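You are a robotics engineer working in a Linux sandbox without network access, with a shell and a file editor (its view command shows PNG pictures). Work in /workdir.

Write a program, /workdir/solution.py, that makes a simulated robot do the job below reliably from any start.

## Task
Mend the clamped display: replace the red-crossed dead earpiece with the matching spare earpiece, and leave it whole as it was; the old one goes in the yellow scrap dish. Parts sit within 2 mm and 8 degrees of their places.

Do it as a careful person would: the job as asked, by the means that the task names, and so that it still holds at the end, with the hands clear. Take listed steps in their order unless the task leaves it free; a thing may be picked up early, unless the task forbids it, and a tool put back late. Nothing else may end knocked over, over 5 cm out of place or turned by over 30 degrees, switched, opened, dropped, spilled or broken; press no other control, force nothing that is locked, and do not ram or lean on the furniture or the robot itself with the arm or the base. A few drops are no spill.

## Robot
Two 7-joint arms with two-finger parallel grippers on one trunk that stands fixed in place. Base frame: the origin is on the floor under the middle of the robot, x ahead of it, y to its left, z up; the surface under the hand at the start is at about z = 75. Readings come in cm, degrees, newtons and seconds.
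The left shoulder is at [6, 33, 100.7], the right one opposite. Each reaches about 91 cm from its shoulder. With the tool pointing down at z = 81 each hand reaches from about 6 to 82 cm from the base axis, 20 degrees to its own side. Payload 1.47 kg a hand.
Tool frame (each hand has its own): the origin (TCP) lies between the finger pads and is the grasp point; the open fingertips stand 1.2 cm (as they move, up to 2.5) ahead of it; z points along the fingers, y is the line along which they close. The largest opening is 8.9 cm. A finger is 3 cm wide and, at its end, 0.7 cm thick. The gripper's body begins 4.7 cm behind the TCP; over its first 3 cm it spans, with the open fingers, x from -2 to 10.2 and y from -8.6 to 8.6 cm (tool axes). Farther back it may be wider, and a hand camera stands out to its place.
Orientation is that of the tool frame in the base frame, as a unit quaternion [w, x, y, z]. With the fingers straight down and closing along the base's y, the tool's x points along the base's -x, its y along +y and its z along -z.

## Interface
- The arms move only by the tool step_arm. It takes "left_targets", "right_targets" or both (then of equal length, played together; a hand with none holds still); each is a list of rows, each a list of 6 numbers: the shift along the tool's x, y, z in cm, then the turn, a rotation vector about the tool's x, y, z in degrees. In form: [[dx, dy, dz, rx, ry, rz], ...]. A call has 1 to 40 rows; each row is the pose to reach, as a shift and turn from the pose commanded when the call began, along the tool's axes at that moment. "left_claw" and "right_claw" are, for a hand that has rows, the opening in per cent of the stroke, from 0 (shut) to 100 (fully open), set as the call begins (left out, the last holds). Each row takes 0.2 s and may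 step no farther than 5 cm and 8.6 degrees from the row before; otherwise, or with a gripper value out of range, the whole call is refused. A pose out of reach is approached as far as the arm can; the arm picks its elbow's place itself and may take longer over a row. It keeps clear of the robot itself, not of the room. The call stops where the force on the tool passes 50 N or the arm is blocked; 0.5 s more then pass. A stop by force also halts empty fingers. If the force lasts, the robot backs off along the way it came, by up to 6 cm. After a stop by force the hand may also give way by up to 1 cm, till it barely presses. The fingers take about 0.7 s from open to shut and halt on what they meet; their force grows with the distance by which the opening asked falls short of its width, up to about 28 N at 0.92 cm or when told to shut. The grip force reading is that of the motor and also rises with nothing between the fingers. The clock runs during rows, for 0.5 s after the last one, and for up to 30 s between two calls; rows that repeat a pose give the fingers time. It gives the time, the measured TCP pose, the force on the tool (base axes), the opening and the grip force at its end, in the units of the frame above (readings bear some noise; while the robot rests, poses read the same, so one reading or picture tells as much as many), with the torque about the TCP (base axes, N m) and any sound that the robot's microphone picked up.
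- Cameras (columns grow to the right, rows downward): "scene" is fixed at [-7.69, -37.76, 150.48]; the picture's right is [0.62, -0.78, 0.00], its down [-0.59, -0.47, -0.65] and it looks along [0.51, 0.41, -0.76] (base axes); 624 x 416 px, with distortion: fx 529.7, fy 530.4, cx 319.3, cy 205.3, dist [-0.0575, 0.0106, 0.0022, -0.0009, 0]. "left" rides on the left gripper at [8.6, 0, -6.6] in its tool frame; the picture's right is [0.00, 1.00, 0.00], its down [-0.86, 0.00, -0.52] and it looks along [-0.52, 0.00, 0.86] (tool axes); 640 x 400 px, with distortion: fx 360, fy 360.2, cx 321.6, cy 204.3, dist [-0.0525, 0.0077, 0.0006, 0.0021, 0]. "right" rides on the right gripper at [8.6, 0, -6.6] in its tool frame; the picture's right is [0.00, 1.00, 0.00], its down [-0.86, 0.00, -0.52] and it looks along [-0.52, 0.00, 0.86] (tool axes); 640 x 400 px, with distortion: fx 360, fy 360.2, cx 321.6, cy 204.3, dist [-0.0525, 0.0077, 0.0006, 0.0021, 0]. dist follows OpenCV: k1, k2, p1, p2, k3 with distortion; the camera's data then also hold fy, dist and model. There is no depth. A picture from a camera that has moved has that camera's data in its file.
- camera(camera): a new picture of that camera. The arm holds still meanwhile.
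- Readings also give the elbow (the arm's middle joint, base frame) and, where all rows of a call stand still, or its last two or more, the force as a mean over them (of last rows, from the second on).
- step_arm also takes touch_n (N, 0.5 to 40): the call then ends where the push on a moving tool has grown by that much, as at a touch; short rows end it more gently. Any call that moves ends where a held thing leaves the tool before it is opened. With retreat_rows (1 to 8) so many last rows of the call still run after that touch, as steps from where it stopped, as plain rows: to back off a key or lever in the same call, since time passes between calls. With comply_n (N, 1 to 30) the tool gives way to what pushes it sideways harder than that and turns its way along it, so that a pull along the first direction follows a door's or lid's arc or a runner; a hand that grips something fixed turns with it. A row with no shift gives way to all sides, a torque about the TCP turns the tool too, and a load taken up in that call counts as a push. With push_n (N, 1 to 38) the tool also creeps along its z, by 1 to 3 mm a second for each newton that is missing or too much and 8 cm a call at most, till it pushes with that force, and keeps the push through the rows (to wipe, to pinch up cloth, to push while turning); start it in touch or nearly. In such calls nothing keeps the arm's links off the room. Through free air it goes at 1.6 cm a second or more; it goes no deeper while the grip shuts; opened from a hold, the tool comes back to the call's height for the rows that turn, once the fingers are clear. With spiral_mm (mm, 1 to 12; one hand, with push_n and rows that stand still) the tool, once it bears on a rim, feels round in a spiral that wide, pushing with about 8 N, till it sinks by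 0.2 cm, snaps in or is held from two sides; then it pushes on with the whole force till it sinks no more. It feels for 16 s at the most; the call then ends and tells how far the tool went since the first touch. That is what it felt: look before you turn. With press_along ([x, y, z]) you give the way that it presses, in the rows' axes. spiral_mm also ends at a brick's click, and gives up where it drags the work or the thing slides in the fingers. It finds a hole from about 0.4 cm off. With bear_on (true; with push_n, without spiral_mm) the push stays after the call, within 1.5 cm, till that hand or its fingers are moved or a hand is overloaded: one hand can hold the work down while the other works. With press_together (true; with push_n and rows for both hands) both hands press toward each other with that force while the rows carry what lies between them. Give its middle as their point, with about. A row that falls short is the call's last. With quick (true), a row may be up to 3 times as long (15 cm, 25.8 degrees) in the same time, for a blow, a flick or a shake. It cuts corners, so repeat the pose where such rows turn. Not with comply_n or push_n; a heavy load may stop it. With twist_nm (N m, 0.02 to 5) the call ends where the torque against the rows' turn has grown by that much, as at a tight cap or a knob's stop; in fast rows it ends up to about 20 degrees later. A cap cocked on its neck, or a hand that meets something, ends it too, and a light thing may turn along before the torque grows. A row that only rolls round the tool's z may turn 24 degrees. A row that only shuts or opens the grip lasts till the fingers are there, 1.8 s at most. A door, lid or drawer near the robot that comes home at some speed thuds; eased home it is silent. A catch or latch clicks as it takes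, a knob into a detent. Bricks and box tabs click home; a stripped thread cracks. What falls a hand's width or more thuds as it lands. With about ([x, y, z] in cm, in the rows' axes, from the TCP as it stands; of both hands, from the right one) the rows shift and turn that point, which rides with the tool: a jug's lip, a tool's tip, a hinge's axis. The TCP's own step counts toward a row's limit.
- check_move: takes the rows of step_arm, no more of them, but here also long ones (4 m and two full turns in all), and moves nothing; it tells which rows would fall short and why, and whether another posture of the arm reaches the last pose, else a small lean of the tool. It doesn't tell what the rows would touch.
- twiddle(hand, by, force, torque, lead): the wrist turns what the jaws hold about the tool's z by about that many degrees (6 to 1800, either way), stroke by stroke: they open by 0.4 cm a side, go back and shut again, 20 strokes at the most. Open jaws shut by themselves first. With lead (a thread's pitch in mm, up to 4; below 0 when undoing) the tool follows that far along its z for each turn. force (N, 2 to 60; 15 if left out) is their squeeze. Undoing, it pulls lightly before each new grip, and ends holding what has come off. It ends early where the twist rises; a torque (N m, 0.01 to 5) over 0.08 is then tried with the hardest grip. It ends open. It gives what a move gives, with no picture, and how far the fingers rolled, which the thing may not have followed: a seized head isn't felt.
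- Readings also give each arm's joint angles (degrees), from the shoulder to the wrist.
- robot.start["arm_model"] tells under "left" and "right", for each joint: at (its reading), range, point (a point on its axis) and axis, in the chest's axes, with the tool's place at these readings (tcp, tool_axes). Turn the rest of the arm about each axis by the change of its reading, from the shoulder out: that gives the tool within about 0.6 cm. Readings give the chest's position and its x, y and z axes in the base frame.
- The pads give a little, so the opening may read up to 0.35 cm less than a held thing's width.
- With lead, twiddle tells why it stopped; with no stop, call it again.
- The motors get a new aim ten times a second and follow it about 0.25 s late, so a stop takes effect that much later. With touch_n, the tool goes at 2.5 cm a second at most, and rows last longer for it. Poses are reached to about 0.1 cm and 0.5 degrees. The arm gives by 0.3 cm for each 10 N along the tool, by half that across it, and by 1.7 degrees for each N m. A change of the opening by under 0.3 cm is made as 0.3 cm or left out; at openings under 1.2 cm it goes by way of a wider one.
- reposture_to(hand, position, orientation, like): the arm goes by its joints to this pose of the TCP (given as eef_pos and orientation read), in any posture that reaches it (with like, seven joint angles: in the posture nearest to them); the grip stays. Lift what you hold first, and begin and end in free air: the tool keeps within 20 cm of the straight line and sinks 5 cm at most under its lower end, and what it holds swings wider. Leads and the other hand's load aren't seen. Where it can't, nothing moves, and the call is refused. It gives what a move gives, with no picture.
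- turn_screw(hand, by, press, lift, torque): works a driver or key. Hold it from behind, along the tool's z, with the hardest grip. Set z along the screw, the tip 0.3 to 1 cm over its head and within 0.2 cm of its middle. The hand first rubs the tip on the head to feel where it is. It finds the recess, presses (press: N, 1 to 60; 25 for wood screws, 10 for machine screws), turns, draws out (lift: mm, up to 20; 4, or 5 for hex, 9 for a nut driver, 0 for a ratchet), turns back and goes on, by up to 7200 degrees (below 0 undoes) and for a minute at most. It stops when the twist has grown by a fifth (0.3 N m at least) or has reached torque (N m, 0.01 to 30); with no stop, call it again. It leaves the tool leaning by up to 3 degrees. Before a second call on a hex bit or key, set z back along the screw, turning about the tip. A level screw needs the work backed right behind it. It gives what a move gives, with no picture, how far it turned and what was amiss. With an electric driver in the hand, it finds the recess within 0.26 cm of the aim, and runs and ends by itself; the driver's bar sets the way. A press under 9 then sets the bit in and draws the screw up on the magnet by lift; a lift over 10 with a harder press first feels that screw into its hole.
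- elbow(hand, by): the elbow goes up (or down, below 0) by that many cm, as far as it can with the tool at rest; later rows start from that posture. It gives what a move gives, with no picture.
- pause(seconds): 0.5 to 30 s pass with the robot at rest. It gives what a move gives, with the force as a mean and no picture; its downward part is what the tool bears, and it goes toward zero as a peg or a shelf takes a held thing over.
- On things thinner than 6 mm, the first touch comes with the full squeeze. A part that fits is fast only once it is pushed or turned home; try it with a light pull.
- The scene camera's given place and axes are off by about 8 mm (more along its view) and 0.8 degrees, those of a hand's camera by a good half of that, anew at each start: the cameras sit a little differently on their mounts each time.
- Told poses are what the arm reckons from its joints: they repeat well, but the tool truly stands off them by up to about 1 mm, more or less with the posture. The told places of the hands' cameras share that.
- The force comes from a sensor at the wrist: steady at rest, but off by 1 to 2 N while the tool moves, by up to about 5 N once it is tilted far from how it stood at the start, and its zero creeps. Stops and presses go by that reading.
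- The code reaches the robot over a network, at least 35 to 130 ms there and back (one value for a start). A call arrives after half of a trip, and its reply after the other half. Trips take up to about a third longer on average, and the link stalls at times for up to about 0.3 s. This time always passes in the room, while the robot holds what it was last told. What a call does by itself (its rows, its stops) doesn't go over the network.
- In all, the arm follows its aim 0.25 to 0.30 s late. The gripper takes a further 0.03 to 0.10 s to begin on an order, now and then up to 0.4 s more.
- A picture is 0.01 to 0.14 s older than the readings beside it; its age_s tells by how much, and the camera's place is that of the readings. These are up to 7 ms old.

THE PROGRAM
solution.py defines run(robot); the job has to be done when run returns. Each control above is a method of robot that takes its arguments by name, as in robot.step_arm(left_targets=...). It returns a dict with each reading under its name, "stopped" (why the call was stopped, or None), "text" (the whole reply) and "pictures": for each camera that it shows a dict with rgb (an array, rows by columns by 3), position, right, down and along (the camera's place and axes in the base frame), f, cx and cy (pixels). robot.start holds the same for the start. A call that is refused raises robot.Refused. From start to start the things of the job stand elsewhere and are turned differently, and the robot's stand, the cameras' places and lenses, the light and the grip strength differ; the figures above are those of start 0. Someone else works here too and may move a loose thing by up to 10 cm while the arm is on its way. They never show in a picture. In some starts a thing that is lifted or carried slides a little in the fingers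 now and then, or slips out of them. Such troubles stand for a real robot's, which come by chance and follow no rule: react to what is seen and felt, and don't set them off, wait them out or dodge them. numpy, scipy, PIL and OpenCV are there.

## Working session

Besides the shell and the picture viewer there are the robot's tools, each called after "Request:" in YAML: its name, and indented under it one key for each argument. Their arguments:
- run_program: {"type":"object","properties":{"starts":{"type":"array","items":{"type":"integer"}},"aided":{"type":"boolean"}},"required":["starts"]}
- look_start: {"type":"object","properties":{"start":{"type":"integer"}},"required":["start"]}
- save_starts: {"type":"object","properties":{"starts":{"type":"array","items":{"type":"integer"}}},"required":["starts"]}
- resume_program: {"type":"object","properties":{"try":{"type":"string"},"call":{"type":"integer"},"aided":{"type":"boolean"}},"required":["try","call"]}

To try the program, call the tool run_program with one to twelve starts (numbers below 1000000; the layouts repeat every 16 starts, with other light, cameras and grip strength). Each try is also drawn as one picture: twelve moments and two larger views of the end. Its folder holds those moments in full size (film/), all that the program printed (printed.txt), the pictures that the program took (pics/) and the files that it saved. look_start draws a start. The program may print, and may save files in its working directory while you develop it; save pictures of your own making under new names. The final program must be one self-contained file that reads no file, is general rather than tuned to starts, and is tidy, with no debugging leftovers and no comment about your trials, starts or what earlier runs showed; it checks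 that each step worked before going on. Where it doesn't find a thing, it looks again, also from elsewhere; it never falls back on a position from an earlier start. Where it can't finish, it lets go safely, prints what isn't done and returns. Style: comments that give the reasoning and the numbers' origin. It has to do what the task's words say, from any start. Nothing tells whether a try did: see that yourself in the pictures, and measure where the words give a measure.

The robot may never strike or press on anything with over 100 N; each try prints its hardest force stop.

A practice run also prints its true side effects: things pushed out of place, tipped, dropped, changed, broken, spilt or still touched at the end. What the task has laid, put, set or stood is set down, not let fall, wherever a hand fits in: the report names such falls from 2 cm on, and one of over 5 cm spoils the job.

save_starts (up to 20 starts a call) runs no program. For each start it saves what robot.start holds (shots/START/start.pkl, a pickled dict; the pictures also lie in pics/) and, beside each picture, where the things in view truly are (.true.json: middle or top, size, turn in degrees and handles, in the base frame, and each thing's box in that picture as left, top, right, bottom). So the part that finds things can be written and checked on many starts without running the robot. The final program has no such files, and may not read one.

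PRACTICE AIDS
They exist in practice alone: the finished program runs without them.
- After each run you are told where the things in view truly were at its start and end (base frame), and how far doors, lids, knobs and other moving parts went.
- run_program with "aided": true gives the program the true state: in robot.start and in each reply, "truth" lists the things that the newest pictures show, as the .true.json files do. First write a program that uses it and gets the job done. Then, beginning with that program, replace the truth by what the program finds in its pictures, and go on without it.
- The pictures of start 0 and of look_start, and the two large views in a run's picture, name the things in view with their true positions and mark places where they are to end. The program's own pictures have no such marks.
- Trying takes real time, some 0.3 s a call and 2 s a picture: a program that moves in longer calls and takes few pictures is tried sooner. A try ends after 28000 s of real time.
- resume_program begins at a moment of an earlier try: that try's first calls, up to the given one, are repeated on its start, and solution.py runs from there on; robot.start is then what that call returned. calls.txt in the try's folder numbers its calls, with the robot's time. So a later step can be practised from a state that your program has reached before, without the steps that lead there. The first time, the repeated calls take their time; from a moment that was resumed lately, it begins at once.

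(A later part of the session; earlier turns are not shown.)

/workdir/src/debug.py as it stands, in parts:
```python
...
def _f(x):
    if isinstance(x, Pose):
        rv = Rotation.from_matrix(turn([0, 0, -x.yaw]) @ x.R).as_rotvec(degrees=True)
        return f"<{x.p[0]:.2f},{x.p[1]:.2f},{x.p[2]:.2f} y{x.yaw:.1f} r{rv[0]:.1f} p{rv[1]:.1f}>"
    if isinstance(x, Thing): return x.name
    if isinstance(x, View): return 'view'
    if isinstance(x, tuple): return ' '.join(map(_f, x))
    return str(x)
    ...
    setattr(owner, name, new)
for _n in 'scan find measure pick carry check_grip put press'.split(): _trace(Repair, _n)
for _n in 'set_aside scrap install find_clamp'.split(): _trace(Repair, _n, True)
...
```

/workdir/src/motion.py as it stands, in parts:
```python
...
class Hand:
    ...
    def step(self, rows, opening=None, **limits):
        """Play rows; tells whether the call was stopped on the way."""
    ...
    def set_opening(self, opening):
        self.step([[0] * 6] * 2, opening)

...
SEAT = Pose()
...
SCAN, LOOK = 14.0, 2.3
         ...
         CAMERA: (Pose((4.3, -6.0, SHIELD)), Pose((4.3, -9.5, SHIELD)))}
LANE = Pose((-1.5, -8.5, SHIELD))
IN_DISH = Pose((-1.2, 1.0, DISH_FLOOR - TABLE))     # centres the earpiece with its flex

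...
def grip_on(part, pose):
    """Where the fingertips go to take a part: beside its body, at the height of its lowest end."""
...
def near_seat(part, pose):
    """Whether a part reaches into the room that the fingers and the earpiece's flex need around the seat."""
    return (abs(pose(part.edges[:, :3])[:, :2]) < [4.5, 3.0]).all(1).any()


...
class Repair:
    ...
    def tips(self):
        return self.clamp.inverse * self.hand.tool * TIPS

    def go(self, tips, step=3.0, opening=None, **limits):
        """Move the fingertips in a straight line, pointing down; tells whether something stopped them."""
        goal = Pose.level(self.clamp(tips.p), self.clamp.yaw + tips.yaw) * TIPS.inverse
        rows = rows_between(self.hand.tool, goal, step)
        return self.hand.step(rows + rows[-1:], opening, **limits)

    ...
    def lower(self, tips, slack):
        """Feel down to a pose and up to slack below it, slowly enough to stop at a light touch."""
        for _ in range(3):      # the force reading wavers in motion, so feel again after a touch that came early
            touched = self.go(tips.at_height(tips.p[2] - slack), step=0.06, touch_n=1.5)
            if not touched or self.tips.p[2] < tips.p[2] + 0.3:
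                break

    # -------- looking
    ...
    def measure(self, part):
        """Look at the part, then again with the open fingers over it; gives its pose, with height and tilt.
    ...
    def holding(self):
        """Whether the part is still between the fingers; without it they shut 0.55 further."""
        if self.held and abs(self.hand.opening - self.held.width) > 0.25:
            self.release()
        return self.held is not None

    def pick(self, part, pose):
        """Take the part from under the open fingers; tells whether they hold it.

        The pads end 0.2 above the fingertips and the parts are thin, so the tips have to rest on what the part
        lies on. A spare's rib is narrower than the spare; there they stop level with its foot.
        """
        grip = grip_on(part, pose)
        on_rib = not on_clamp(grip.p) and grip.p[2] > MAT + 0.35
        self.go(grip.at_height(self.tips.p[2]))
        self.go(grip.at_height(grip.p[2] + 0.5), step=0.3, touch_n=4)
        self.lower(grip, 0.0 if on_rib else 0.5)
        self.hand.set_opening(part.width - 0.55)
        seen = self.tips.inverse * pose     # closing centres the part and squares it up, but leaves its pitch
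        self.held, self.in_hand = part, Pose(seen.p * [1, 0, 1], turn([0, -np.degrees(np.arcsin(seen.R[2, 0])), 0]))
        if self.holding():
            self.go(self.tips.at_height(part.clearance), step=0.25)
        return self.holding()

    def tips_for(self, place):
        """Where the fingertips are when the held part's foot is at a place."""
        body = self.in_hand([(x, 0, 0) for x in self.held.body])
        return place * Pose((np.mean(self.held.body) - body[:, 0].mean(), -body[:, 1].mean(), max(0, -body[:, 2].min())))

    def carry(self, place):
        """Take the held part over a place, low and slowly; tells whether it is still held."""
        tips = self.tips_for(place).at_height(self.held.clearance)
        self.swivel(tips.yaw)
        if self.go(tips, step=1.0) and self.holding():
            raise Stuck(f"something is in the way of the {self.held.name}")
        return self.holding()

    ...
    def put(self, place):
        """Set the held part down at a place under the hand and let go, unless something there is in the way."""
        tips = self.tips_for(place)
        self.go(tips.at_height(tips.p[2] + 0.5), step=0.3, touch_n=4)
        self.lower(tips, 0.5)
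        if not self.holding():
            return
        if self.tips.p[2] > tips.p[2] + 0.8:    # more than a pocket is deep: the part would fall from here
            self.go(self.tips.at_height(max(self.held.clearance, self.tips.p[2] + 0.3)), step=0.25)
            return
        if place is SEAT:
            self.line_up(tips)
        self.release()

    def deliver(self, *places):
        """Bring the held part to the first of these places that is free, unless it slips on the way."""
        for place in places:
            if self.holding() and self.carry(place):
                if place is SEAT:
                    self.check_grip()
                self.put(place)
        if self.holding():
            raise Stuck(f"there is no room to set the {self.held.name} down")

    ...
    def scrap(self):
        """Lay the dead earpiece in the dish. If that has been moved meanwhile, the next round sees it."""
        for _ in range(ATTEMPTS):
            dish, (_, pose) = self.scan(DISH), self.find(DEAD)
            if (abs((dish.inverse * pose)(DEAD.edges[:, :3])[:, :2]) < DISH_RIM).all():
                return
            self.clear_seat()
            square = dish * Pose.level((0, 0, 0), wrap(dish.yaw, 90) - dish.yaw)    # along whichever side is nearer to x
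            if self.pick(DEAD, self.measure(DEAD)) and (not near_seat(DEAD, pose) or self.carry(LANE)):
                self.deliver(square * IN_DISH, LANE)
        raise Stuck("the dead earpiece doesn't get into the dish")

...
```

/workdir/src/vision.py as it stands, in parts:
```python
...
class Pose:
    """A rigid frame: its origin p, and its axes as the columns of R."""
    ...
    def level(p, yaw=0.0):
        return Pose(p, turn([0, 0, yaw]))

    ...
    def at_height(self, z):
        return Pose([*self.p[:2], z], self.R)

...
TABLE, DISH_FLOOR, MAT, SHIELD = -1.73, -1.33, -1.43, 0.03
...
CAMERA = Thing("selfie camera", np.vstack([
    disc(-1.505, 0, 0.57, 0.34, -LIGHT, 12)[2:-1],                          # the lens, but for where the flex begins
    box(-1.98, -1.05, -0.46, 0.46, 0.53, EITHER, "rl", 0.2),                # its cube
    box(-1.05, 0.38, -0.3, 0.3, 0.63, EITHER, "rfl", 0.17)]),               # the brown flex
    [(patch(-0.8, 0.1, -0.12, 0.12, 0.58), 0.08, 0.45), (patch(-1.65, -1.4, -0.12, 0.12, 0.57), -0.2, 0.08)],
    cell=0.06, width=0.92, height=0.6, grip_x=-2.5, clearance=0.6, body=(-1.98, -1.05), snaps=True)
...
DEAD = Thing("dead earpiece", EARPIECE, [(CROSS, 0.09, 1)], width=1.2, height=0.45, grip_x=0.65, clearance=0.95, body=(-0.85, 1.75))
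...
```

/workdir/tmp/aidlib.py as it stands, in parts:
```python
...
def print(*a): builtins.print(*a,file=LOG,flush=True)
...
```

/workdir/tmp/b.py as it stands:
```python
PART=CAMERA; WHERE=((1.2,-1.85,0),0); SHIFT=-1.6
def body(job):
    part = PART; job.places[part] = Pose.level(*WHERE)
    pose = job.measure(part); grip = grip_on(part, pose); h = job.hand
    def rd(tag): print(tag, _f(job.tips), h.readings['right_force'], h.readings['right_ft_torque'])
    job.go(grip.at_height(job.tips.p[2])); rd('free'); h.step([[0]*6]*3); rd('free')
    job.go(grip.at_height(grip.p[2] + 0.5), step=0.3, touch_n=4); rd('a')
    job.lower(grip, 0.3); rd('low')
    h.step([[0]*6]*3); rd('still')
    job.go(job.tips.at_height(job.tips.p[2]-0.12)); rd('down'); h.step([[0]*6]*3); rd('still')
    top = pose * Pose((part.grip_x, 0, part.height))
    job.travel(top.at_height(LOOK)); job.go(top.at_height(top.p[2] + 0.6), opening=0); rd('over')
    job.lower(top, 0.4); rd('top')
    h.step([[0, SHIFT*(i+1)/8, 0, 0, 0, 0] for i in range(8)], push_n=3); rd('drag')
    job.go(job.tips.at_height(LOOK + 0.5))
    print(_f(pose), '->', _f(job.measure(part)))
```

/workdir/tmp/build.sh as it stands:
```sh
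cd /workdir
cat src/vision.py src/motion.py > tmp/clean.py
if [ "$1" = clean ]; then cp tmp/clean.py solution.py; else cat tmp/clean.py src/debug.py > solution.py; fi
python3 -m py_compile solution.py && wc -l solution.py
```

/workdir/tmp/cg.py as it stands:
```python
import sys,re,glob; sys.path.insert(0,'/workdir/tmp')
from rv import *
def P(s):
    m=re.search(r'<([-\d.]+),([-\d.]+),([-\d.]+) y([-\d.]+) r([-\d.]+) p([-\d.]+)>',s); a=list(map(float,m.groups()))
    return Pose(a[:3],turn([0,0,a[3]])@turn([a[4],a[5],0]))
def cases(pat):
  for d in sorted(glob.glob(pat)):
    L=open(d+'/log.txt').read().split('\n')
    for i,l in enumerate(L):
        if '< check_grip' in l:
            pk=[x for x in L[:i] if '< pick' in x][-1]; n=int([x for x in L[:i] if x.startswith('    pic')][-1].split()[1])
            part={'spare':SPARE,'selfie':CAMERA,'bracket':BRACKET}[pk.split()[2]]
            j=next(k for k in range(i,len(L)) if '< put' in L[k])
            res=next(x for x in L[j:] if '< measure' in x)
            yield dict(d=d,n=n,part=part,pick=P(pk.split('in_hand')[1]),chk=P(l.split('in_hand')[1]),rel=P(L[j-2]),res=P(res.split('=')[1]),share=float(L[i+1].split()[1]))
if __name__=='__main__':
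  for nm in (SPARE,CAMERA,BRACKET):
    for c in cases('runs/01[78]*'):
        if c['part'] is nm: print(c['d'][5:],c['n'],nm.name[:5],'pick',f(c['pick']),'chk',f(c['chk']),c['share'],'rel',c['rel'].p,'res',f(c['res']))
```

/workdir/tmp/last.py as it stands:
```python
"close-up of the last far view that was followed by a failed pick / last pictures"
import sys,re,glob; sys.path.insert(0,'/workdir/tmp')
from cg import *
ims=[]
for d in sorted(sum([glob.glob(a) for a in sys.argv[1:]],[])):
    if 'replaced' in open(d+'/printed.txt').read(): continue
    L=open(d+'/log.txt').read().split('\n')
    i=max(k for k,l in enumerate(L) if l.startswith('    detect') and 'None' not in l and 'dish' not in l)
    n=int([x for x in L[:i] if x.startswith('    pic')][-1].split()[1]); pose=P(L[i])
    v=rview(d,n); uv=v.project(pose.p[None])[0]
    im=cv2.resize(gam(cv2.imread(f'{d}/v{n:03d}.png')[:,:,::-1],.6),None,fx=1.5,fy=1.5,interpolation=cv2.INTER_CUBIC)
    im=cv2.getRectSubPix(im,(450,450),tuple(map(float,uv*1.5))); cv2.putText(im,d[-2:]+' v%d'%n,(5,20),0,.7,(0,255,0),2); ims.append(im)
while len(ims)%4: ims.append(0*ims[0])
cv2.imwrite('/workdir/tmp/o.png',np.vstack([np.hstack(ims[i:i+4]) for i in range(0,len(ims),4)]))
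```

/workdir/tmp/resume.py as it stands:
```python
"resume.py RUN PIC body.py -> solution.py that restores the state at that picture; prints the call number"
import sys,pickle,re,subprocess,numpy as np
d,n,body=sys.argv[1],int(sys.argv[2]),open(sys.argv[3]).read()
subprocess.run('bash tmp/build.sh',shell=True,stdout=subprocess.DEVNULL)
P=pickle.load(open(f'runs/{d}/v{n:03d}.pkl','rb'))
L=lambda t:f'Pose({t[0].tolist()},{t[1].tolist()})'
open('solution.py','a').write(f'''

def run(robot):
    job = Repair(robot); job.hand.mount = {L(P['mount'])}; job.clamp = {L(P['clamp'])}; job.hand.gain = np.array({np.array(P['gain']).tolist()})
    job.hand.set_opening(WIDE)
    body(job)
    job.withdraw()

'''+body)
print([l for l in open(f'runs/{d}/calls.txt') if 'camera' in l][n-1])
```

Request:
resume_program:
  try: "019_start51"
  call: 52

```text
start 51: the program ran to its end; ended at 98 s after 27 calls; force stops 0; side effects: none; picture: runs/021_start51/film.png
truly, at the start (base frame, cm): matching spare earpiece middle [32.8, -0.3, 76.2], turned -92.0 degrees; earpiece bracket middle [43.2, -3.0, 77.1], turned -90.0 degrees; red-crossed dead earpiece middle [44.4, -4.0, 76.9], turned -90.0 degrees; yellow scrap dish top [44.3, -25.4, 75.4], turned -81.0 degrees; glue brush middle [52.0, 8.8, 75.4], turned -90.0 degrees; test button middle [54.5, 17.5, 77.3], slid to -0.0 (shut 0.0, open 0.2); broad spare earpiece middle [32.9, 5.4, 76.2], turned -92.0 degrees; cleaner lid middle [63.3, -8.5, 86.7], turned to -0.0 degrees (shut 0.0, open 105.0); logic board middle [53.5, -1.0, 75.1], turned -86.0 degrees; charging pad middle [59.5, 8.2, 75.5], turned -90.0 degrees; speaker tester middle [57.5, 20.5, 76.3], turned -90.0 degrees; red spares mat middle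 [32.6, -2.1, 75.5], turned -92.0 degrees; narrow spare earpiece middle [32.7, -5.4, 76.2], turned -92.0 degrees; logic board middle [53.5, -8.5, 75.1], turned -95.0 degrees; ultrasonic cleaner middle [63.5, -8.5, 80.7], turned -90.0 degrees; curing button middle [57.0, -29.0, 81.3], slid to -0.0 (shut 0.0, open 0.2)
truly, at the end (base frame, cm): matching spare earpiece middle [32.8, -0.3, 76.2], turned -92.0 degrees; selfie camera middle [43.7, -6.0, 77.0], turned -94.0 degrees; earpiece bracket middle [43.7, 3.4, 75.4], turned -90.0 degrees; red-crossed dead earpiece middle [44.7, -4.0, 77.0], turned -90.0 degrees; yellow scrap dish top [44.3, -25.4, 75.4], turned -81.0 degrees; narrow spare earpiece middle [32.7, -5.4, 76.2], turned -92.0 degrees; red spares mat middle [32.6, -2.1, 75.5], turned -92.0 degrees; logic board middle [53.5, -8.5, 75.1], turned -95.0 degrees; logic board middle [53.5, -1.0, 75.1], turned -86.0 degrees; glue pot lid middle [53.8, -15.3, 76.6], turned -90.0 degrees; cleaner lid middle [63.3, -8.5, 86.7], turned to -0.0 degrees (shut 0.0, open 105.0); broad spare earpiece middle [32.9, 5.4, 76.2], turned -92.0 degrees; cleaner start button middle [57.6, -13.5, 78.3], slid to -0.0 (shut 0.0, open 0.2); ultraviolet glue pot middle [53.8, -15.3, 75.9], turned -90.0 degrees; glue brush middle [52.0, 8.8, 75.4], turned -90.0 degrees; ultrasonic cleaner middle [63.5, -8.5, 80.7], turned -90.0 degrees
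truly, parts that move: test button slides from 0 (shut) to 2 (open) mm: -0 at the start, -0 to -0 on the way, -0 at the end; cleaner lid turns from 0 (shut) to 105 (open) degrees: -0 at the start, -0 to -0 on the way, -0 at the end; curing button slides from 0 (shut) to 2 (open) mm: -0 at the start, -0 to -0 on the way, -0 at the end; heat dial turns from 0 (shut) to 180 (open) degrees: 0 at the start, 0 to 0 on the way, 0 at the end; cleaner start button slides from 0 (shut) to 2 (open) mm: -0 at the start, -0 to -0 on the way, -0 at the end; curing drawer slides from 0 (shut) to 150 (open) mm: 0 at the start, 0 to 0 on the way, 0 at the end
free <-1.29,-1.78,1.29 y-0.9 r0.3 p-0.1> [0.0, 0.0, -0.2] [0.0, 0.0, -0.01]
free <-1.29,-1.78,1.29 y-0.9 r0.3 p-0.1> [0.1, 0.1, -0.2] [-0.02, 0.01, -0.01]
a <-1.16,-1.79,0.50 y-1.3 r-0.1 p-0.0> [0.2, -0.4, 1.3] [0.04, -0.04, -0.01]
low <-1.17,-1.76,0.49 y-1.3 r0.4 p-0.2> [-0.1, -0.1, 0.8] [0.01, 0.0, -0.01]
still <-1.17,-1.76,0.49 y-1.3 r0.3 p-0.2> [-0.3, -0.4, 0.9] [0.02, -0.01, -0.01]
down <-1.16,-1.75,0.47 y-1.3 r0.4 p-0.2> [-0.2, 0.0, 1.5] [-0.03, -0.02, -0.02]
still <-1.17,-1.75,0.46 y-1.3 r0.4 p-0.2> [-0.2, -0.2, 2.7] [0.06, -0.04, -0.01]
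over <-1.27,-1.77,1.24 y-0.9 r0.4 p-0.2> [0.0, -0.2, -0.2] [0.02, -0.01, -0.01]
top <-1.30,-1.81,0.53 y-1.3 r0.4 p-0.2> [-0.1, -0.1, 0.4] [0.02, -0.02, -0.01]
drag <-1.29,-3.44,0.50 y-1.3 r0.4 p-0.2> [-0.6, -0.4, 2.7] [0.04, -0.01, 0.0]
<1.26,-1.86,-0.03 y-1.1 r-0.3 p-0.7> -> <1.35,-3.02,-0.02 y-3.8 r-0.2 p-0.8>
```

```bash
cd /workdir && for f in runs/0*/log.txt; do case $f in runs/019*) continue;; esac; grep -H -B3 "left the tool" $f | cut -c1-230; done | head -70; ls runs | cut -c1-3 | uniq -c | tr '\n' ' '
```

```text
runs/011_start5/log.txt-70.4 [ 43.86 -13.    80.36] -> [-0.03  0.03 -0.06] F [0.0, -0.3, 0.0] w 1.22 17.0 [] ['red-crossed  [44.4, -14.0, 77.9] y-90 t0']
runs/011_start5/log.txt-71.4 [ 43.86 -13.    80.6 ] -> [-0.04  0.01 -0.05] F [0.0, -0.1, -0.1] w 1.22 16.9 [] ['red-crossed  [44.4, -14.0, 78.1] y-90 t0']
runs/011_start5/log.txt-   pic 21 dead_lift []
runs/011_start5/log.txt:73.2 [ 41.22 -41.58  80.6 ] -> [ 1.44 15.62  0.02] F [0.1, -0.3, 0.0] w 0.51 0.0 ['stopped in row 7 (right hand): the held thing left the tool; the commanded pose is now the measured one'] ['red-crossed  [4
runs/013_start10/log.txt-76.4 [43.86 -8.   80.36] -> [-0.02  0.01 -0.03] F [-0.2, 0.0, 0.3] w 1.2 18.0 ["right joints allow a turn about the tool's z of: [330.0, -70.0]"] ['red-crossed  [44.5, -9.0, 77.9] y-90 t0']
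runs/013_start10/log.txt-77.4 [43.86 -8.   80.6 ] -> [ 0.02 -0.02 -0.02] F [-0.1, 0.1, 0.3] w 1.2 18.8 ["right joints allow a turn about the tool's z of: [330.0, -70.0]"] ['red-crossed  [44.5, -9.0, 78.1] y-90 t0']
runs/013_start10/log.txt-   pic 22 dead_lift [] [15.0, 12.7, 18.4, 131.5, -7.0, 36.7, -141.4]
runs/013_start10/log.txt:78.9 [ 37.69 -28.42  80.6 ] -> [ 3.79 12.48  0.04] F [0.0, 0.6, 0.1] w 0.44 0.0 ["right joints allow a turn about the tool's z of: [340.0, -10.0]", 'stopped in row 5 (right hand): the held thing left the t
runs/013_start13/log.txt-47.4 [40.7  -8.   79.36] -> [ 0.01 -0.01  0.08] F [0.2, 0.3, 0.0] w 1.79 0.2 ["right joints allow a turn about the tool's z of: [320.0, -40.0]"] []
runs/013_start13/log.txt-48.8 [40.7  -8.   79.36] -> [ 0.09 -0.01  0.26] F [0.0, -0.3, 4.1] w 0.0 20.8 ["right joints allow a turn about the tool's z of: [320.0, -40.0]"] []
runs/013_start13/log.txt-   pic 14 camera_grip [] [16.4, 10.1, 19.0, 137.3, -6.1, 33.2, -139.8]
runs/013_start13/log.txt:50.0 [40.7  -8.   80.62] -> [ 0.04 -0.02 -0.48] F [0.2, 0.2, 0.1] w 0.4 0.1 ["right joints allow a turn about the tool's z of: [320.0, -40.0]", 'stopped in row 4 (right hand): the held thing left the tool;
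runs/013_start4/log.txt-117.7 [40.7   8.1  78.58] -> [0.01 0.03 0.02] F [0.1, 0.0, -0.2] w 0.87 19.7 ["right joints allow a turn about the tool's z of: [340.0, -80.0]"] ['selfie camer [42.3, 8.2, 76.3] y-90 t0']
runs/013_start4/log.txt-118.7 [40.7  8.1 80.6] -> [ 0.02  0.02 -0.02] F [0.1, 0.0, -0.1] w 0.87 20.2 ["right joints allow a turn about the tool's z of: [340.0, -80.0]"] ['selfie camer [42.4, 8.2, 78.3] y-90 t0']
runs/013_start4/log.txt-   pic 35 camera_lift [] [36.1, 25.8, 14.8, 111.8, -9.4, 43.5, -123.7]
runs/013_start4/log.txt:119.8 [40.7 -3.  80.6] -> [ 0.04  5.44 -0.04] F [0.0, -0.2, -0.1] w 0.32 0.0 ["right joints allow a turn about the tool's z of: [350.0, -80.0]", 'stopped in row 4 (right hand): the held thing left the tool;
--
runs/013_start4/log.txt-142.0 [38.    6.33 77.58] -> [-0.03  0.   -0.04] F [-0.1, 0.1, 0.7] w 1.77 0.2 ["right joints allow a turn about the tool's z of: [340.0, -90.0]", 'stopped in row 12 the force on the t'] []
runs/013_start4/log.txt-143.7 [38.    6.33 77.54] -> [ 0.03 -0.03  0.14] F [0.5, 0.0, 1.6] w 0.0 5.8 ["right joints allow a turn about the tool's z of: [340.0, -90.0]"] ['selfie camer [39.7, 6.5, 75.3] y-92 t180']
runs/013_start4/log.txt-   pic 45 camera_grip [] [35.9, 24.6, 15.2, 119.9, -10.9, 36.6, -120.4]
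runs/013_start4/log.txt:144.4 [38.    6.33 78.54] -> [-0.04  0.01 -0.73] F [-0.2, -0.2, -0.1] w 0.0 4.5 ["right joints allow a turn about the tool's z of: [340.0, -90.0]", 'stopped in row 2 (right hand): the held thing left the to
runs/015_start13/log.txt-135.5 [43.86 -8.   79.4 ] -> [ 0.    0.08 -0.01] F [0.1, 0.1, 0.0] w 1.92 0.0 ["right joints allow a turn about the tool's z of: [360.0, -70.0]"] ['red-crossed  [44.5, -9.0, 76.9] y-90 t0']
runs/015_start13/log.txt-136.5 [43.86 -8.   80.  ] -> [-0.03  0.07 -0.02] F [0.1, -0.1, -0.1] w 1.92 0.1 ["right joints allow a turn about the tool's z of: [360.0, -70.0]"] []
runs/015_start13/log.txt-138.1 [43.86 -8.   79.3 ] -> [0.   0.07 0.  ] F [0.3, 0.2, 0.1] w 1.92 0.1 ["right joints allow a turn about the tool's z of: [360.0, -70.0]"] []
runs/015_start13/log.txt:141.0 [43.86 -8.   79.3 ] -> [ 0.01 -0.11  0.42] F [-1.9, -3.8, 5.4] w 0.4 6.5 ["right joints allow a turn about the tool's z of: [360.0, -70.0]", 'stopped in row 2 (right hand): the held thing left the to
runs/015_start13/log.txt:141.9 [43.86 -8.   80.  ] -> [-0.05  0.11  0.22] F [0.3, 0.2, -0.1] w 0.77 0.1 ["right joints allow a turn about the tool's z of: [330.0, -70.0]", 'stopped in row 2 (right hand): the held thing left the to
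--
runs/015_start13/log.txt-184.0 [43.86 -8.   79.4 ] -> [-0.09  0.15 -0.1 ] F [0.3, -0.1, 0.0] w 1.63 0.0 ["right joints allow a turn about the tool's z of: [360.0, -70.0]"] ['red-crossed  [44.4, -8.8, 76.9] y-89 t6']
runs/015_start13/log.txt-185.1 [43.86 -8.   80.  ] -> [-0.09  0.11 -0.04] F [0.4, 0.1, -0.3] w 1.63 0.0 ["right joints allow a turn about the tool's z of: [360.0, -70.0]"] []
runs/015_start13/log.txt-186.7 [43.86 -8.   79.3 ] -> [-0.03  0.04 -0.03] F [0.3, 0.0, 0.0] w 1.63 0.0 ["right joints allow a turn about the tool's z of: [360.0, -70.0]"] []
runs/015_start13/log.txt:188.5 [43.86 -8.   79.3 ] -> [-0.03  0.12  0.24] F [0.1, -0.2, 1.3] w 0.83 0.7 ["right joints allow a turn about the tool's z of: [360.0, -70.0]", 'stopped in row 2 (right hand): the held thing left the to
runs/016_start16/log.txt-  < pick dead earpiece <0.01,-0.02,0.02 y0.4 r0.5 p-0.0> = True in_hand <-0.66,0.00,-0.13 y0.0 r0.0 p0.0>
runs/016_start16/log.txt-      90.7 n10 <-1.37,-8.53,0.91 y0.1 r0.1 p-0.5> F [-0.1, 0.1, -0.3] w 1.22  
runs/016_start16/log.txt-  < carry <-2.00,-8.50,0.00 y0.0 r0.0 p0.0> = True
runs/016_start16/log.txt:      92.3 n13 <-4.32,-13.02,0.96 y10.1 r0.2 p-0.6> F [-0.4, -0.2, 0.0] w 0.57  ['stopped in row 6 (right hand): the held thing left the tool; the commanded pose is now the measured one']
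runs/018_start39/log.txt-  < carry <-1.50,-8.50,0.03 y0.0 r0.0 p0.0> = True
runs/018_start39/log.txt-      93.2 n13 <-0.32,-20.45,0.93 y31.9 r0.0 p-0.1> F [0.4, 0.4, 0.2] w 1.2  
runs/018_start39/log.txt-  < carry <-0.99,-20.80,-1.19 y32.1 r1.2 p-1.7> = True
runs/018_start39/log.txt:      94.3 n6 <-0.37,-20.38,0.14 y32.2 r0.1 p-0.3> F [0.3, 0.3, 0.1] w 0.72 {'touch_n': 4} ['stopped in row 4 (right hand): the held thing left the tool; the commanded pose is now the measured one']
      1 002       1 003       1 004       1 005       1 006       1 007       1 008       1 009       4 010       4 011       1 012      12 013       1 014       1 015       2 016       6 017      12 018       8 019       5 020       1 021 
```

View /workdir/runs/021_start51/film.png

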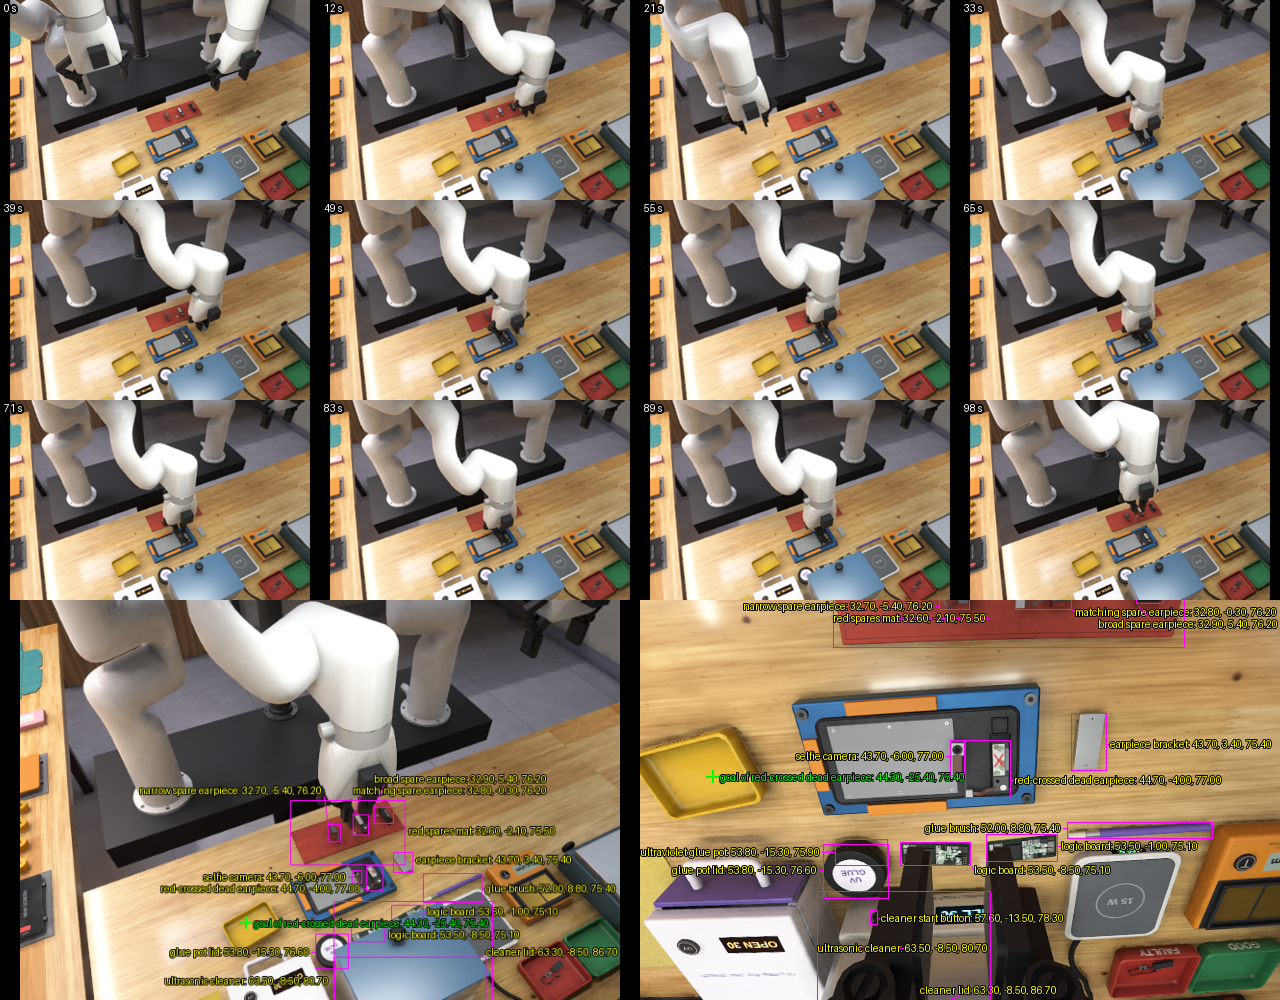

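```bash
cd /workdir && python3 tmp/last.py 'runs/019_start44' 'runs/019_start48' 'runs/019_start49' 'runs/019_start50' && for s in 44 48 49 50; do echo $s; grep -E "INJECT|< pick|< measure" runs/019_start$s/log.txt | cut -c1-110 | awk '!/< pick/ || !seen[$3]++' | tail -12 | head -6; done
```

```text
44
    INJECT left the tool <-11.78,-20.87,0.87 y-2.2 r0.2 p-0.4>
  < measure spare earpiece = <-10.91,-0.93,-0.59 y-4.6 r0.4 p0.9>
  < pick spare earpiece <-10.91,-0.93,-0.59 y-4.6 r0.4 p0.9> = True in_hand <-0.68,-0.00,0.01 y0.0 r0.0 p0.7>
    INJECT left the tool <-6.46,-0.64,0.91 y-3.2 r0.2 p-0.2>
  < measure spare earpiece = <-6.89,-0.23,-1.38 y-21.9 r0.7 p0.1>
  < measure spare earpiece = <-6.90,-0.22,-1.32 y-21.9 r0.6 p0.6>
48
  < pick bracket <0.00,-0.01,0.04 y-0.1 r-0.3 p-0.5> = True in_hand <0.03,0.00,-0.00 y0.0 r0.0 p-0.9>
    INJECT left the tool <0.41,5.54,1.42 y-0.0 r0.1 p0.2>
  < measure selfie camera = <-0.03,-0.03,0.01 y-0.0 r-1.8 p1.3>
  < pick selfie camera <-0.03,-0.03,0.01 y-0.0 r-1.8 p1.3> = True in_hand <2.43,-0.00,-0.13 y0.0 r0.0 p1.0>
    INJECT left the tool <-1.67,-1.12,0.51 y-0.2 r0.2 p0.4>
  < measure selfie camera = <0.86,-2.47,-0.00 y-31.8 r4.6 p0.5>
49
  < measure selfie camera = <1.56,-2.18,-0.01 y-1.7 r0.6 p-0.8>
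  < measure selfie camera = <1.56,-2.40,-0.03 y-2.2 r0.9 p-0.8>
  < measure dead earpiece = <0.02,0.03,-0.04 y-0.1 r0.3 p-0.2>
  < pick dead earpiece <0.02,0.03,-0.04 y-0.1 r0.3 p-0.2> = True in_hand <-0.67,-0.00,-0.19 y0.0 r0.0 p0.1>
    INJECT left the tool <-3.58,-13.83,0.90 y3.4 r-0.1 p-0.2>
  < measure dead earpiece = <-3.89,-16.08,-1.80 y21.8 r0.9 p0.1>
50
  < pick selfie camera <0.00,-0.02,-0.03 y0.1 r-1.2 p0.3> = True in_hand <2.45,-0.00,-0.16 y0.0 r0.0 p0.7>
    INJECT left the tool <-0.11,-3.32,0.52 y-0.1 r0.2 p-0.1>
  < measure dead earpiece = <0.02,0.01,-0.02 y-0.5 r0.2 p-0.2>
  < pick dead earpiece <0.02,0.01,-0.02 y-0.5 r0.2 p-0.2> = True in_hand <-0.71,0.00,-0.15 y0.0 r0.0 p0.0>
    INJECT left the tool <-0.16,-4.74,0.93 y0.0 r-0.5 p-0.4>
  < measure dead earpiece = <-1.04,-4.99,0.02 y-6.8 r0.2 p0.2>
```

View /workdir/tmp/o.png

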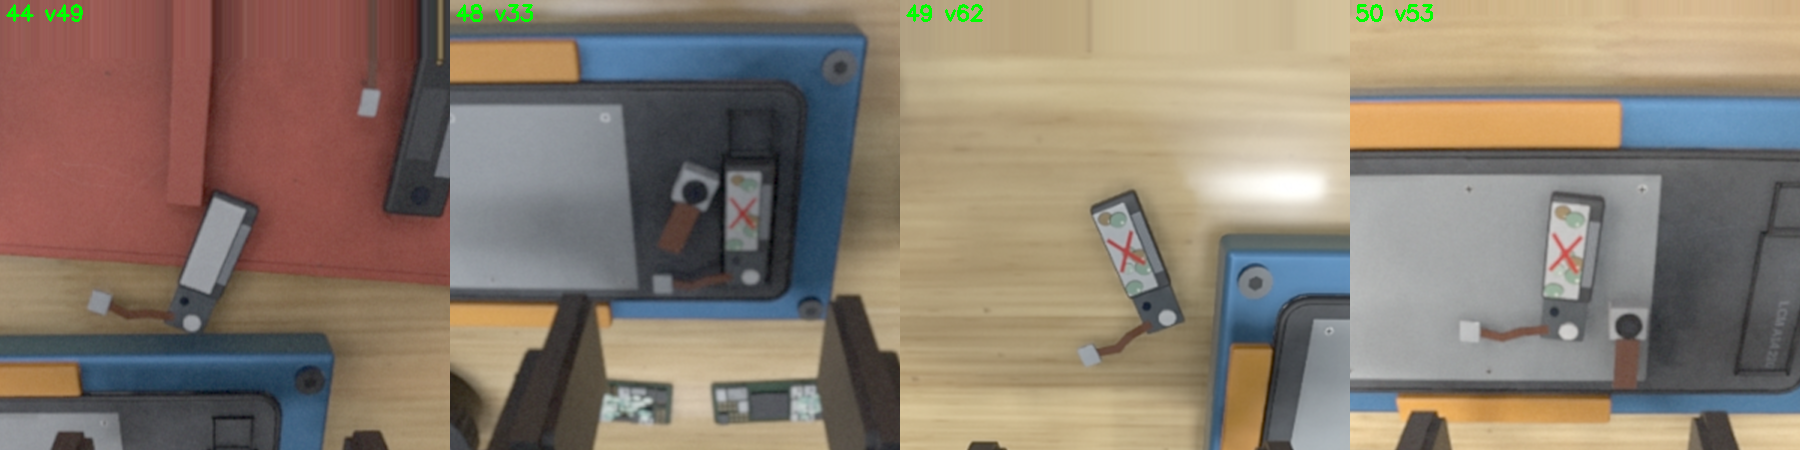

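```bash
cd /workdir && cp src/motion.py tmp/motion_v2.py && cp src/vision.py tmp/vision_v2.py && python3 - <<'E'
p='src/motion.py'; s=open(p).read()
def rep(a,b):
    global s
    assert s.count(a)==1,(s.count(a),a)
    s=s.replace(a,b)
rep('''LANE = Pose((-1.5, -8.5, SHIELD))
''','''# These parts go to and from the seat by way of a point, so that they don't pass over each other.
LANES = {DEAD: Pose((-1.5, -8.5, SHIELD)), CAMERA: Pose((0, -4.5, SHIELD))}
''')
rep('''        self.go(grip.at_height(self.tips.p[2]))
        self.go(grip.at_height(grip.p[2] + 0.5), step=0.3, touch_n=4)
        self.lower(grip, 0.0 if on_rib else 0.5)
        self.hand.set_opening(part.width - 0.55)
''','''        self.go(grip.at_height(self.tips.p[2]))
        if self.lower(grip, 0.0 if on_rib else 0.5) > part.height / 2:
            self.slide_clear(part, pose)
            return False
        self.hand.set_opening(part.width - 0.55)
''')
rep('''        """Feel down to a pose and up to slack below it, slowly enough to stop at a light touch."""
        for _ in range(3):      # the force reading wavers in motion, so feel again after a touch that came early
            touched = self.go(tips.at_height(tips.p[2] - slack), step=0.06, touch_n=1.5)
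            if not touched or self.tips.p[2] < tips.p[2] + 0.3:
                break
''','''        """Feel down to a pose and up to slack below it; gives how far above the pose the fingertips stopped."""
        self.go(tips.at_height(tips.p[2] + 0.5), step=0.3, touch_n=4)
        for _ in range(3):      # the force reading wavers in motion, so feel again after a touch that came early
            touched = self.go(tips.at_height(tips.p[2] - slack), step=0.06, touch_n=1.5)
            if not touched or self.tips.p[2] < tips.p[2] + 0.2:
                break
        return self.tips.p[2] - tips.p[2]
''')
rep('''    def tips_for(self, place):
''','''    def slide_clear(self, part, pose):
        """Drag a part away from what a finger has come down on, by the shut fingertips on its top."""
        grip = grip_on(part, pose)

        def feel(sideways, height):
            spot = grip * Pose((0, sideways, height))
            self.go(self.tips.at_height(LOOK))
            self.go(spot.at_height(LOOK), opening=0)
            return self.lower(spot, 0.3)

        # Shut, the fingertips are 1.4 across. They feel which side is lower, and keep to that side on the part.
        side = min((-1, 1), key=lambda side: feel(side * (part.width / 2 + 1), 0))
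        feel(side * 0.4, part.height)
        self.hand.step([[0, side * shift, 0, 0, 0, 0] for shift in np.linspace(0.2, 1.6, 8)], push_n=3)
        self.go(self.tips.at_height(LOOK + 0.3))

    def tips_for(self, place):
''')
rep('''        self.go(tips.at_height(tips.p[2] + 0.5), step=0.3, touch_n=4)
        self.lower(tips, 0.5)
        if not self.holding():
            return
        if self.tips.p[2] > tips.p[2] + 0.8:    # more than a pocket is deep: the part would fall from here
''','''        short = self.lower(tips, 0.5)
        if not self.holding():
            return
        if short > 0.8:     # more than a pocket is deep: the part would fall from here
''')
rep('''        for place in places:
            if self.holding() and self.carry(place):
''','''        if self.held in LANES and near_seat(self.held, self.tips * self.in_hand) != (places[0] is SEAT):
            self.carry(LANES[self.held])
        for place in places:
            if self.holding() and self.carry(place):
''')
rep('''            if self.pick(DEAD, self.measure(DEAD)) and (not near_seat(DEAD, pose) or self.carry(LANE)):
                self.deliver(square * IN_DISH, LANE)
''','''            if self.pick(DEAD, self.measure(DEAD)):
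                self.deliver(square * IN_DISH, LANES[DEAD])
''')
open(p,'w').write(s)
E
sed -i "s/'scan find measure pick carry check_grip put press'/'scan find measure pick slide_clear carry check_grip put press'/" src/debug.py
cat > tmp/b2.py <<'E'
def body(job):
    part = PART; job.places[part] = Pose.level(*WHERE)
    for _ in range(4):
        pose = job.measure(part); ok = job.pick(part, pose); print(_f(pose), ok)
        if ok: break
E
for s in 44 48 49 50; do grep -n -E "^    pic|INJECT|< measure" runs/019_start$s/log.txt | grep -A4 INJECT | tail -5 | cut -c1-90; done; (echo "PART=SPARE; WHERE=((-6.9,-0.2,-1.4),-22)"; cat tmp/b2.py) > tmp/b.py; python3 tmp/resume.py 019_start44 25 tmp/b.py
```

```text
174:    INJECT left the tool <-6.46,-0.64,0.91 y-3.2 r0.2 p-0.2>
179:    pic 26
185:    pic 27
187:  < measure spare earpiece = <-6.89,-0.23,-1.38 y-21.9 r0.7 p0.1>
191:    pic 28
83:    INJECT left the tool <-1.67,-1.12,0.51 y-0.2 r0.2 p0.4>
88:    pic 14
93:    pic 15
99:    pic 16
101:  < measure selfie camera = <0.86,-2.47,-0.00 y-31.8 r4.6 p0.5>
192:    INJECT left the tool <-3.58,-13.83,0.90 y3.4 r-0.1 p-0.2>
197:    pic 28
202:    pic 29
206:    pic 30
211:    pic 31
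129:    INJECT left the tool <-0.16,-4.74,0.93 y0.0 r-0.5 p-0.4>
134:    pic 20
139:    pic 21
144:    pic 22
149:    pic 23
86 114.6 s camera
```

```bash
cd /workdir && (echo "PART=SPARE; WHERE=((-6.9,-0.2,-1.4),-22)"; cat tmp/b2.py) > tmp/b.py; python3 tmp/resume.py 019_start44 26 tmp/b.py; grep camera runs/019_start48/calls.txt | sed -n 14p;  grep camera runs/019_start49/calls.txt | sed -n 28p;  grep camera runs/019_start50/calls.txt | sed -n 20p
```

```text
97 129.6 s camera

51 70.2 s camera
110 132.5 s camera
74 108.7 s camera
```

Request:
resume_program:
  try: "019_start44"
  call: 97

```text
start 44: the program ran to its end; ended at 302 s after 112 calls; force stops 0; side effects: none; picture: runs/022_start44/film.png
truly, at the start (base frame, cm): matching spare earpiece middle [38.5, -5.0, 76.2], turned -95.0 degrees; earpiece bracket middle [48.2, -3.0, 77.1], turned -90.0 degrees; red-crossed dead earpiece middle [49.4, -4.0, 76.9], turned -90.0 degrees; yellow scrap dish top [36.3, -25.5, 75.4], turned -92.0 degrees; broad spare earpiece middle [38.8, 0.7, 76.2], turned -95.0 degrees; yellow scrap dish middle [36.3, -25.5, 75.8], turned -92.0 degrees; glue brush middle [57.0, 8.8, 75.4], turned -90.0 degrees; test button middle [59.5, 17.5, 77.3], slid to -0.0 (shut 0.0, open 0.2); narrow spare earpiece middle [38.2, -10.1, 76.2], turned -95.0 degrees; curing button middle [62.0, -29.0, 81.3], slid to -0.0 (shut 0.0, open 0.2); logic board middle [58.5, -1.0, 75.1], turned -86.0 degrees; cleaner lid middle [68.3, -8.5, 86.7], turned to -0.0 degrees (shut 0.0, open 105.0); red spares mat middle [38.2, -6.8, 75.5], turned -95.0 degrees; charging pad middle [64.5, 8.2, 75.5], turned -90.0 degrees; speaker tester middle [62.5, 20.5, 76.3],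 turned -90.0 degrees; glue pot lid middle [58.8, -15.3, 76.6], turned -90.0 degrees
truly, at the end (base frame, cm): matching spare earpiece middle [42.2, -4.4, 75.5], turned -114.0 degrees; selfie camera middle [51.7, -9.0, 77.0], turned -90.0 degrees; earpiece bracket middle [49.4, 11.4, 75.4], turned 86.0 degrees; red-crossed dead earpiece middle [36.4, -25.3, 75.6], turned -123.0 degrees; yellow scrap dish top [36.3, -25.5, 75.4], turned -92.0 degrees; broad spare earpiece middle [39.0, 0.8, 76.2], turned -95.0 degrees; red spares mat middle [38.4, -6.6, 75.5], turned -95.0 degrees; narrow spare earpiece middle [38.3, -9.9, 76.2], turned -95.0 degrees; logic board middle [58.5, -1.0, 75.1], turned -86.0 degrees; logic board middle [58.5, -8.5, 75.1], turned -95.0 degrees; glue brush middle [57.0, 8.8, 75.4], turned -90.0 degrees; glue pot lid middle [58.8, -15.3, 76.6], turned -90.0 degrees; cleaner lid middle [68.3, -8.5, 86.7], turned to -0.0 degrees (shut 0.0, open 105.0); ultraviolet glue pot middle [58.8, -15.3, 75.9], turned -90.0 degrees; cleaner start button middle [62.6, -13.5, 78.3], slid to -0.0 (shut 0.0, open 0.2); charging pad middle [64.5, 8.2, 75.5], turned -90.0 degrees
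truly, parts that move: test button slides from 0 (shut) to 2 (open) mm: -0 at the start, -0 to -0 on the way, -0 at the end; curing button slides from 0 (shut) to 2 (open) mm: -0 at the start, -0 to -0 on the way, -0 at the end; cleaner lid turns from 0 (shut) to 105 (open) degrees: -0 at the start, -0 to -0 on the way, -0 at the end; cleaner start button slides from 0 (shut) to 2 (open) mm: -0 at the start, -0 to -0 on the way, -0 at the end; heat dial turns from 0 (shut) to 180 (open) degrees: 0 at the start, 0 to 0 on the way, 0 at the end; curing drawer slides from 0 (shut) to 150 (open) mm: 0 at the start, 0 to 0 on the way, 0 at the end
<-6.86,-0.23,-1.46 y-22.1 r-0.4 p-0.2> False
<-6.92,-0.23,-1.36 y-22.2 r0.2 p0.3> False
<-6.85,-0.16,-1.41 y-22.3 r0.2 p0.1> False
<-6.79,-0.07,-1.45 y-22.7 r0.1 p-0.4> False
```

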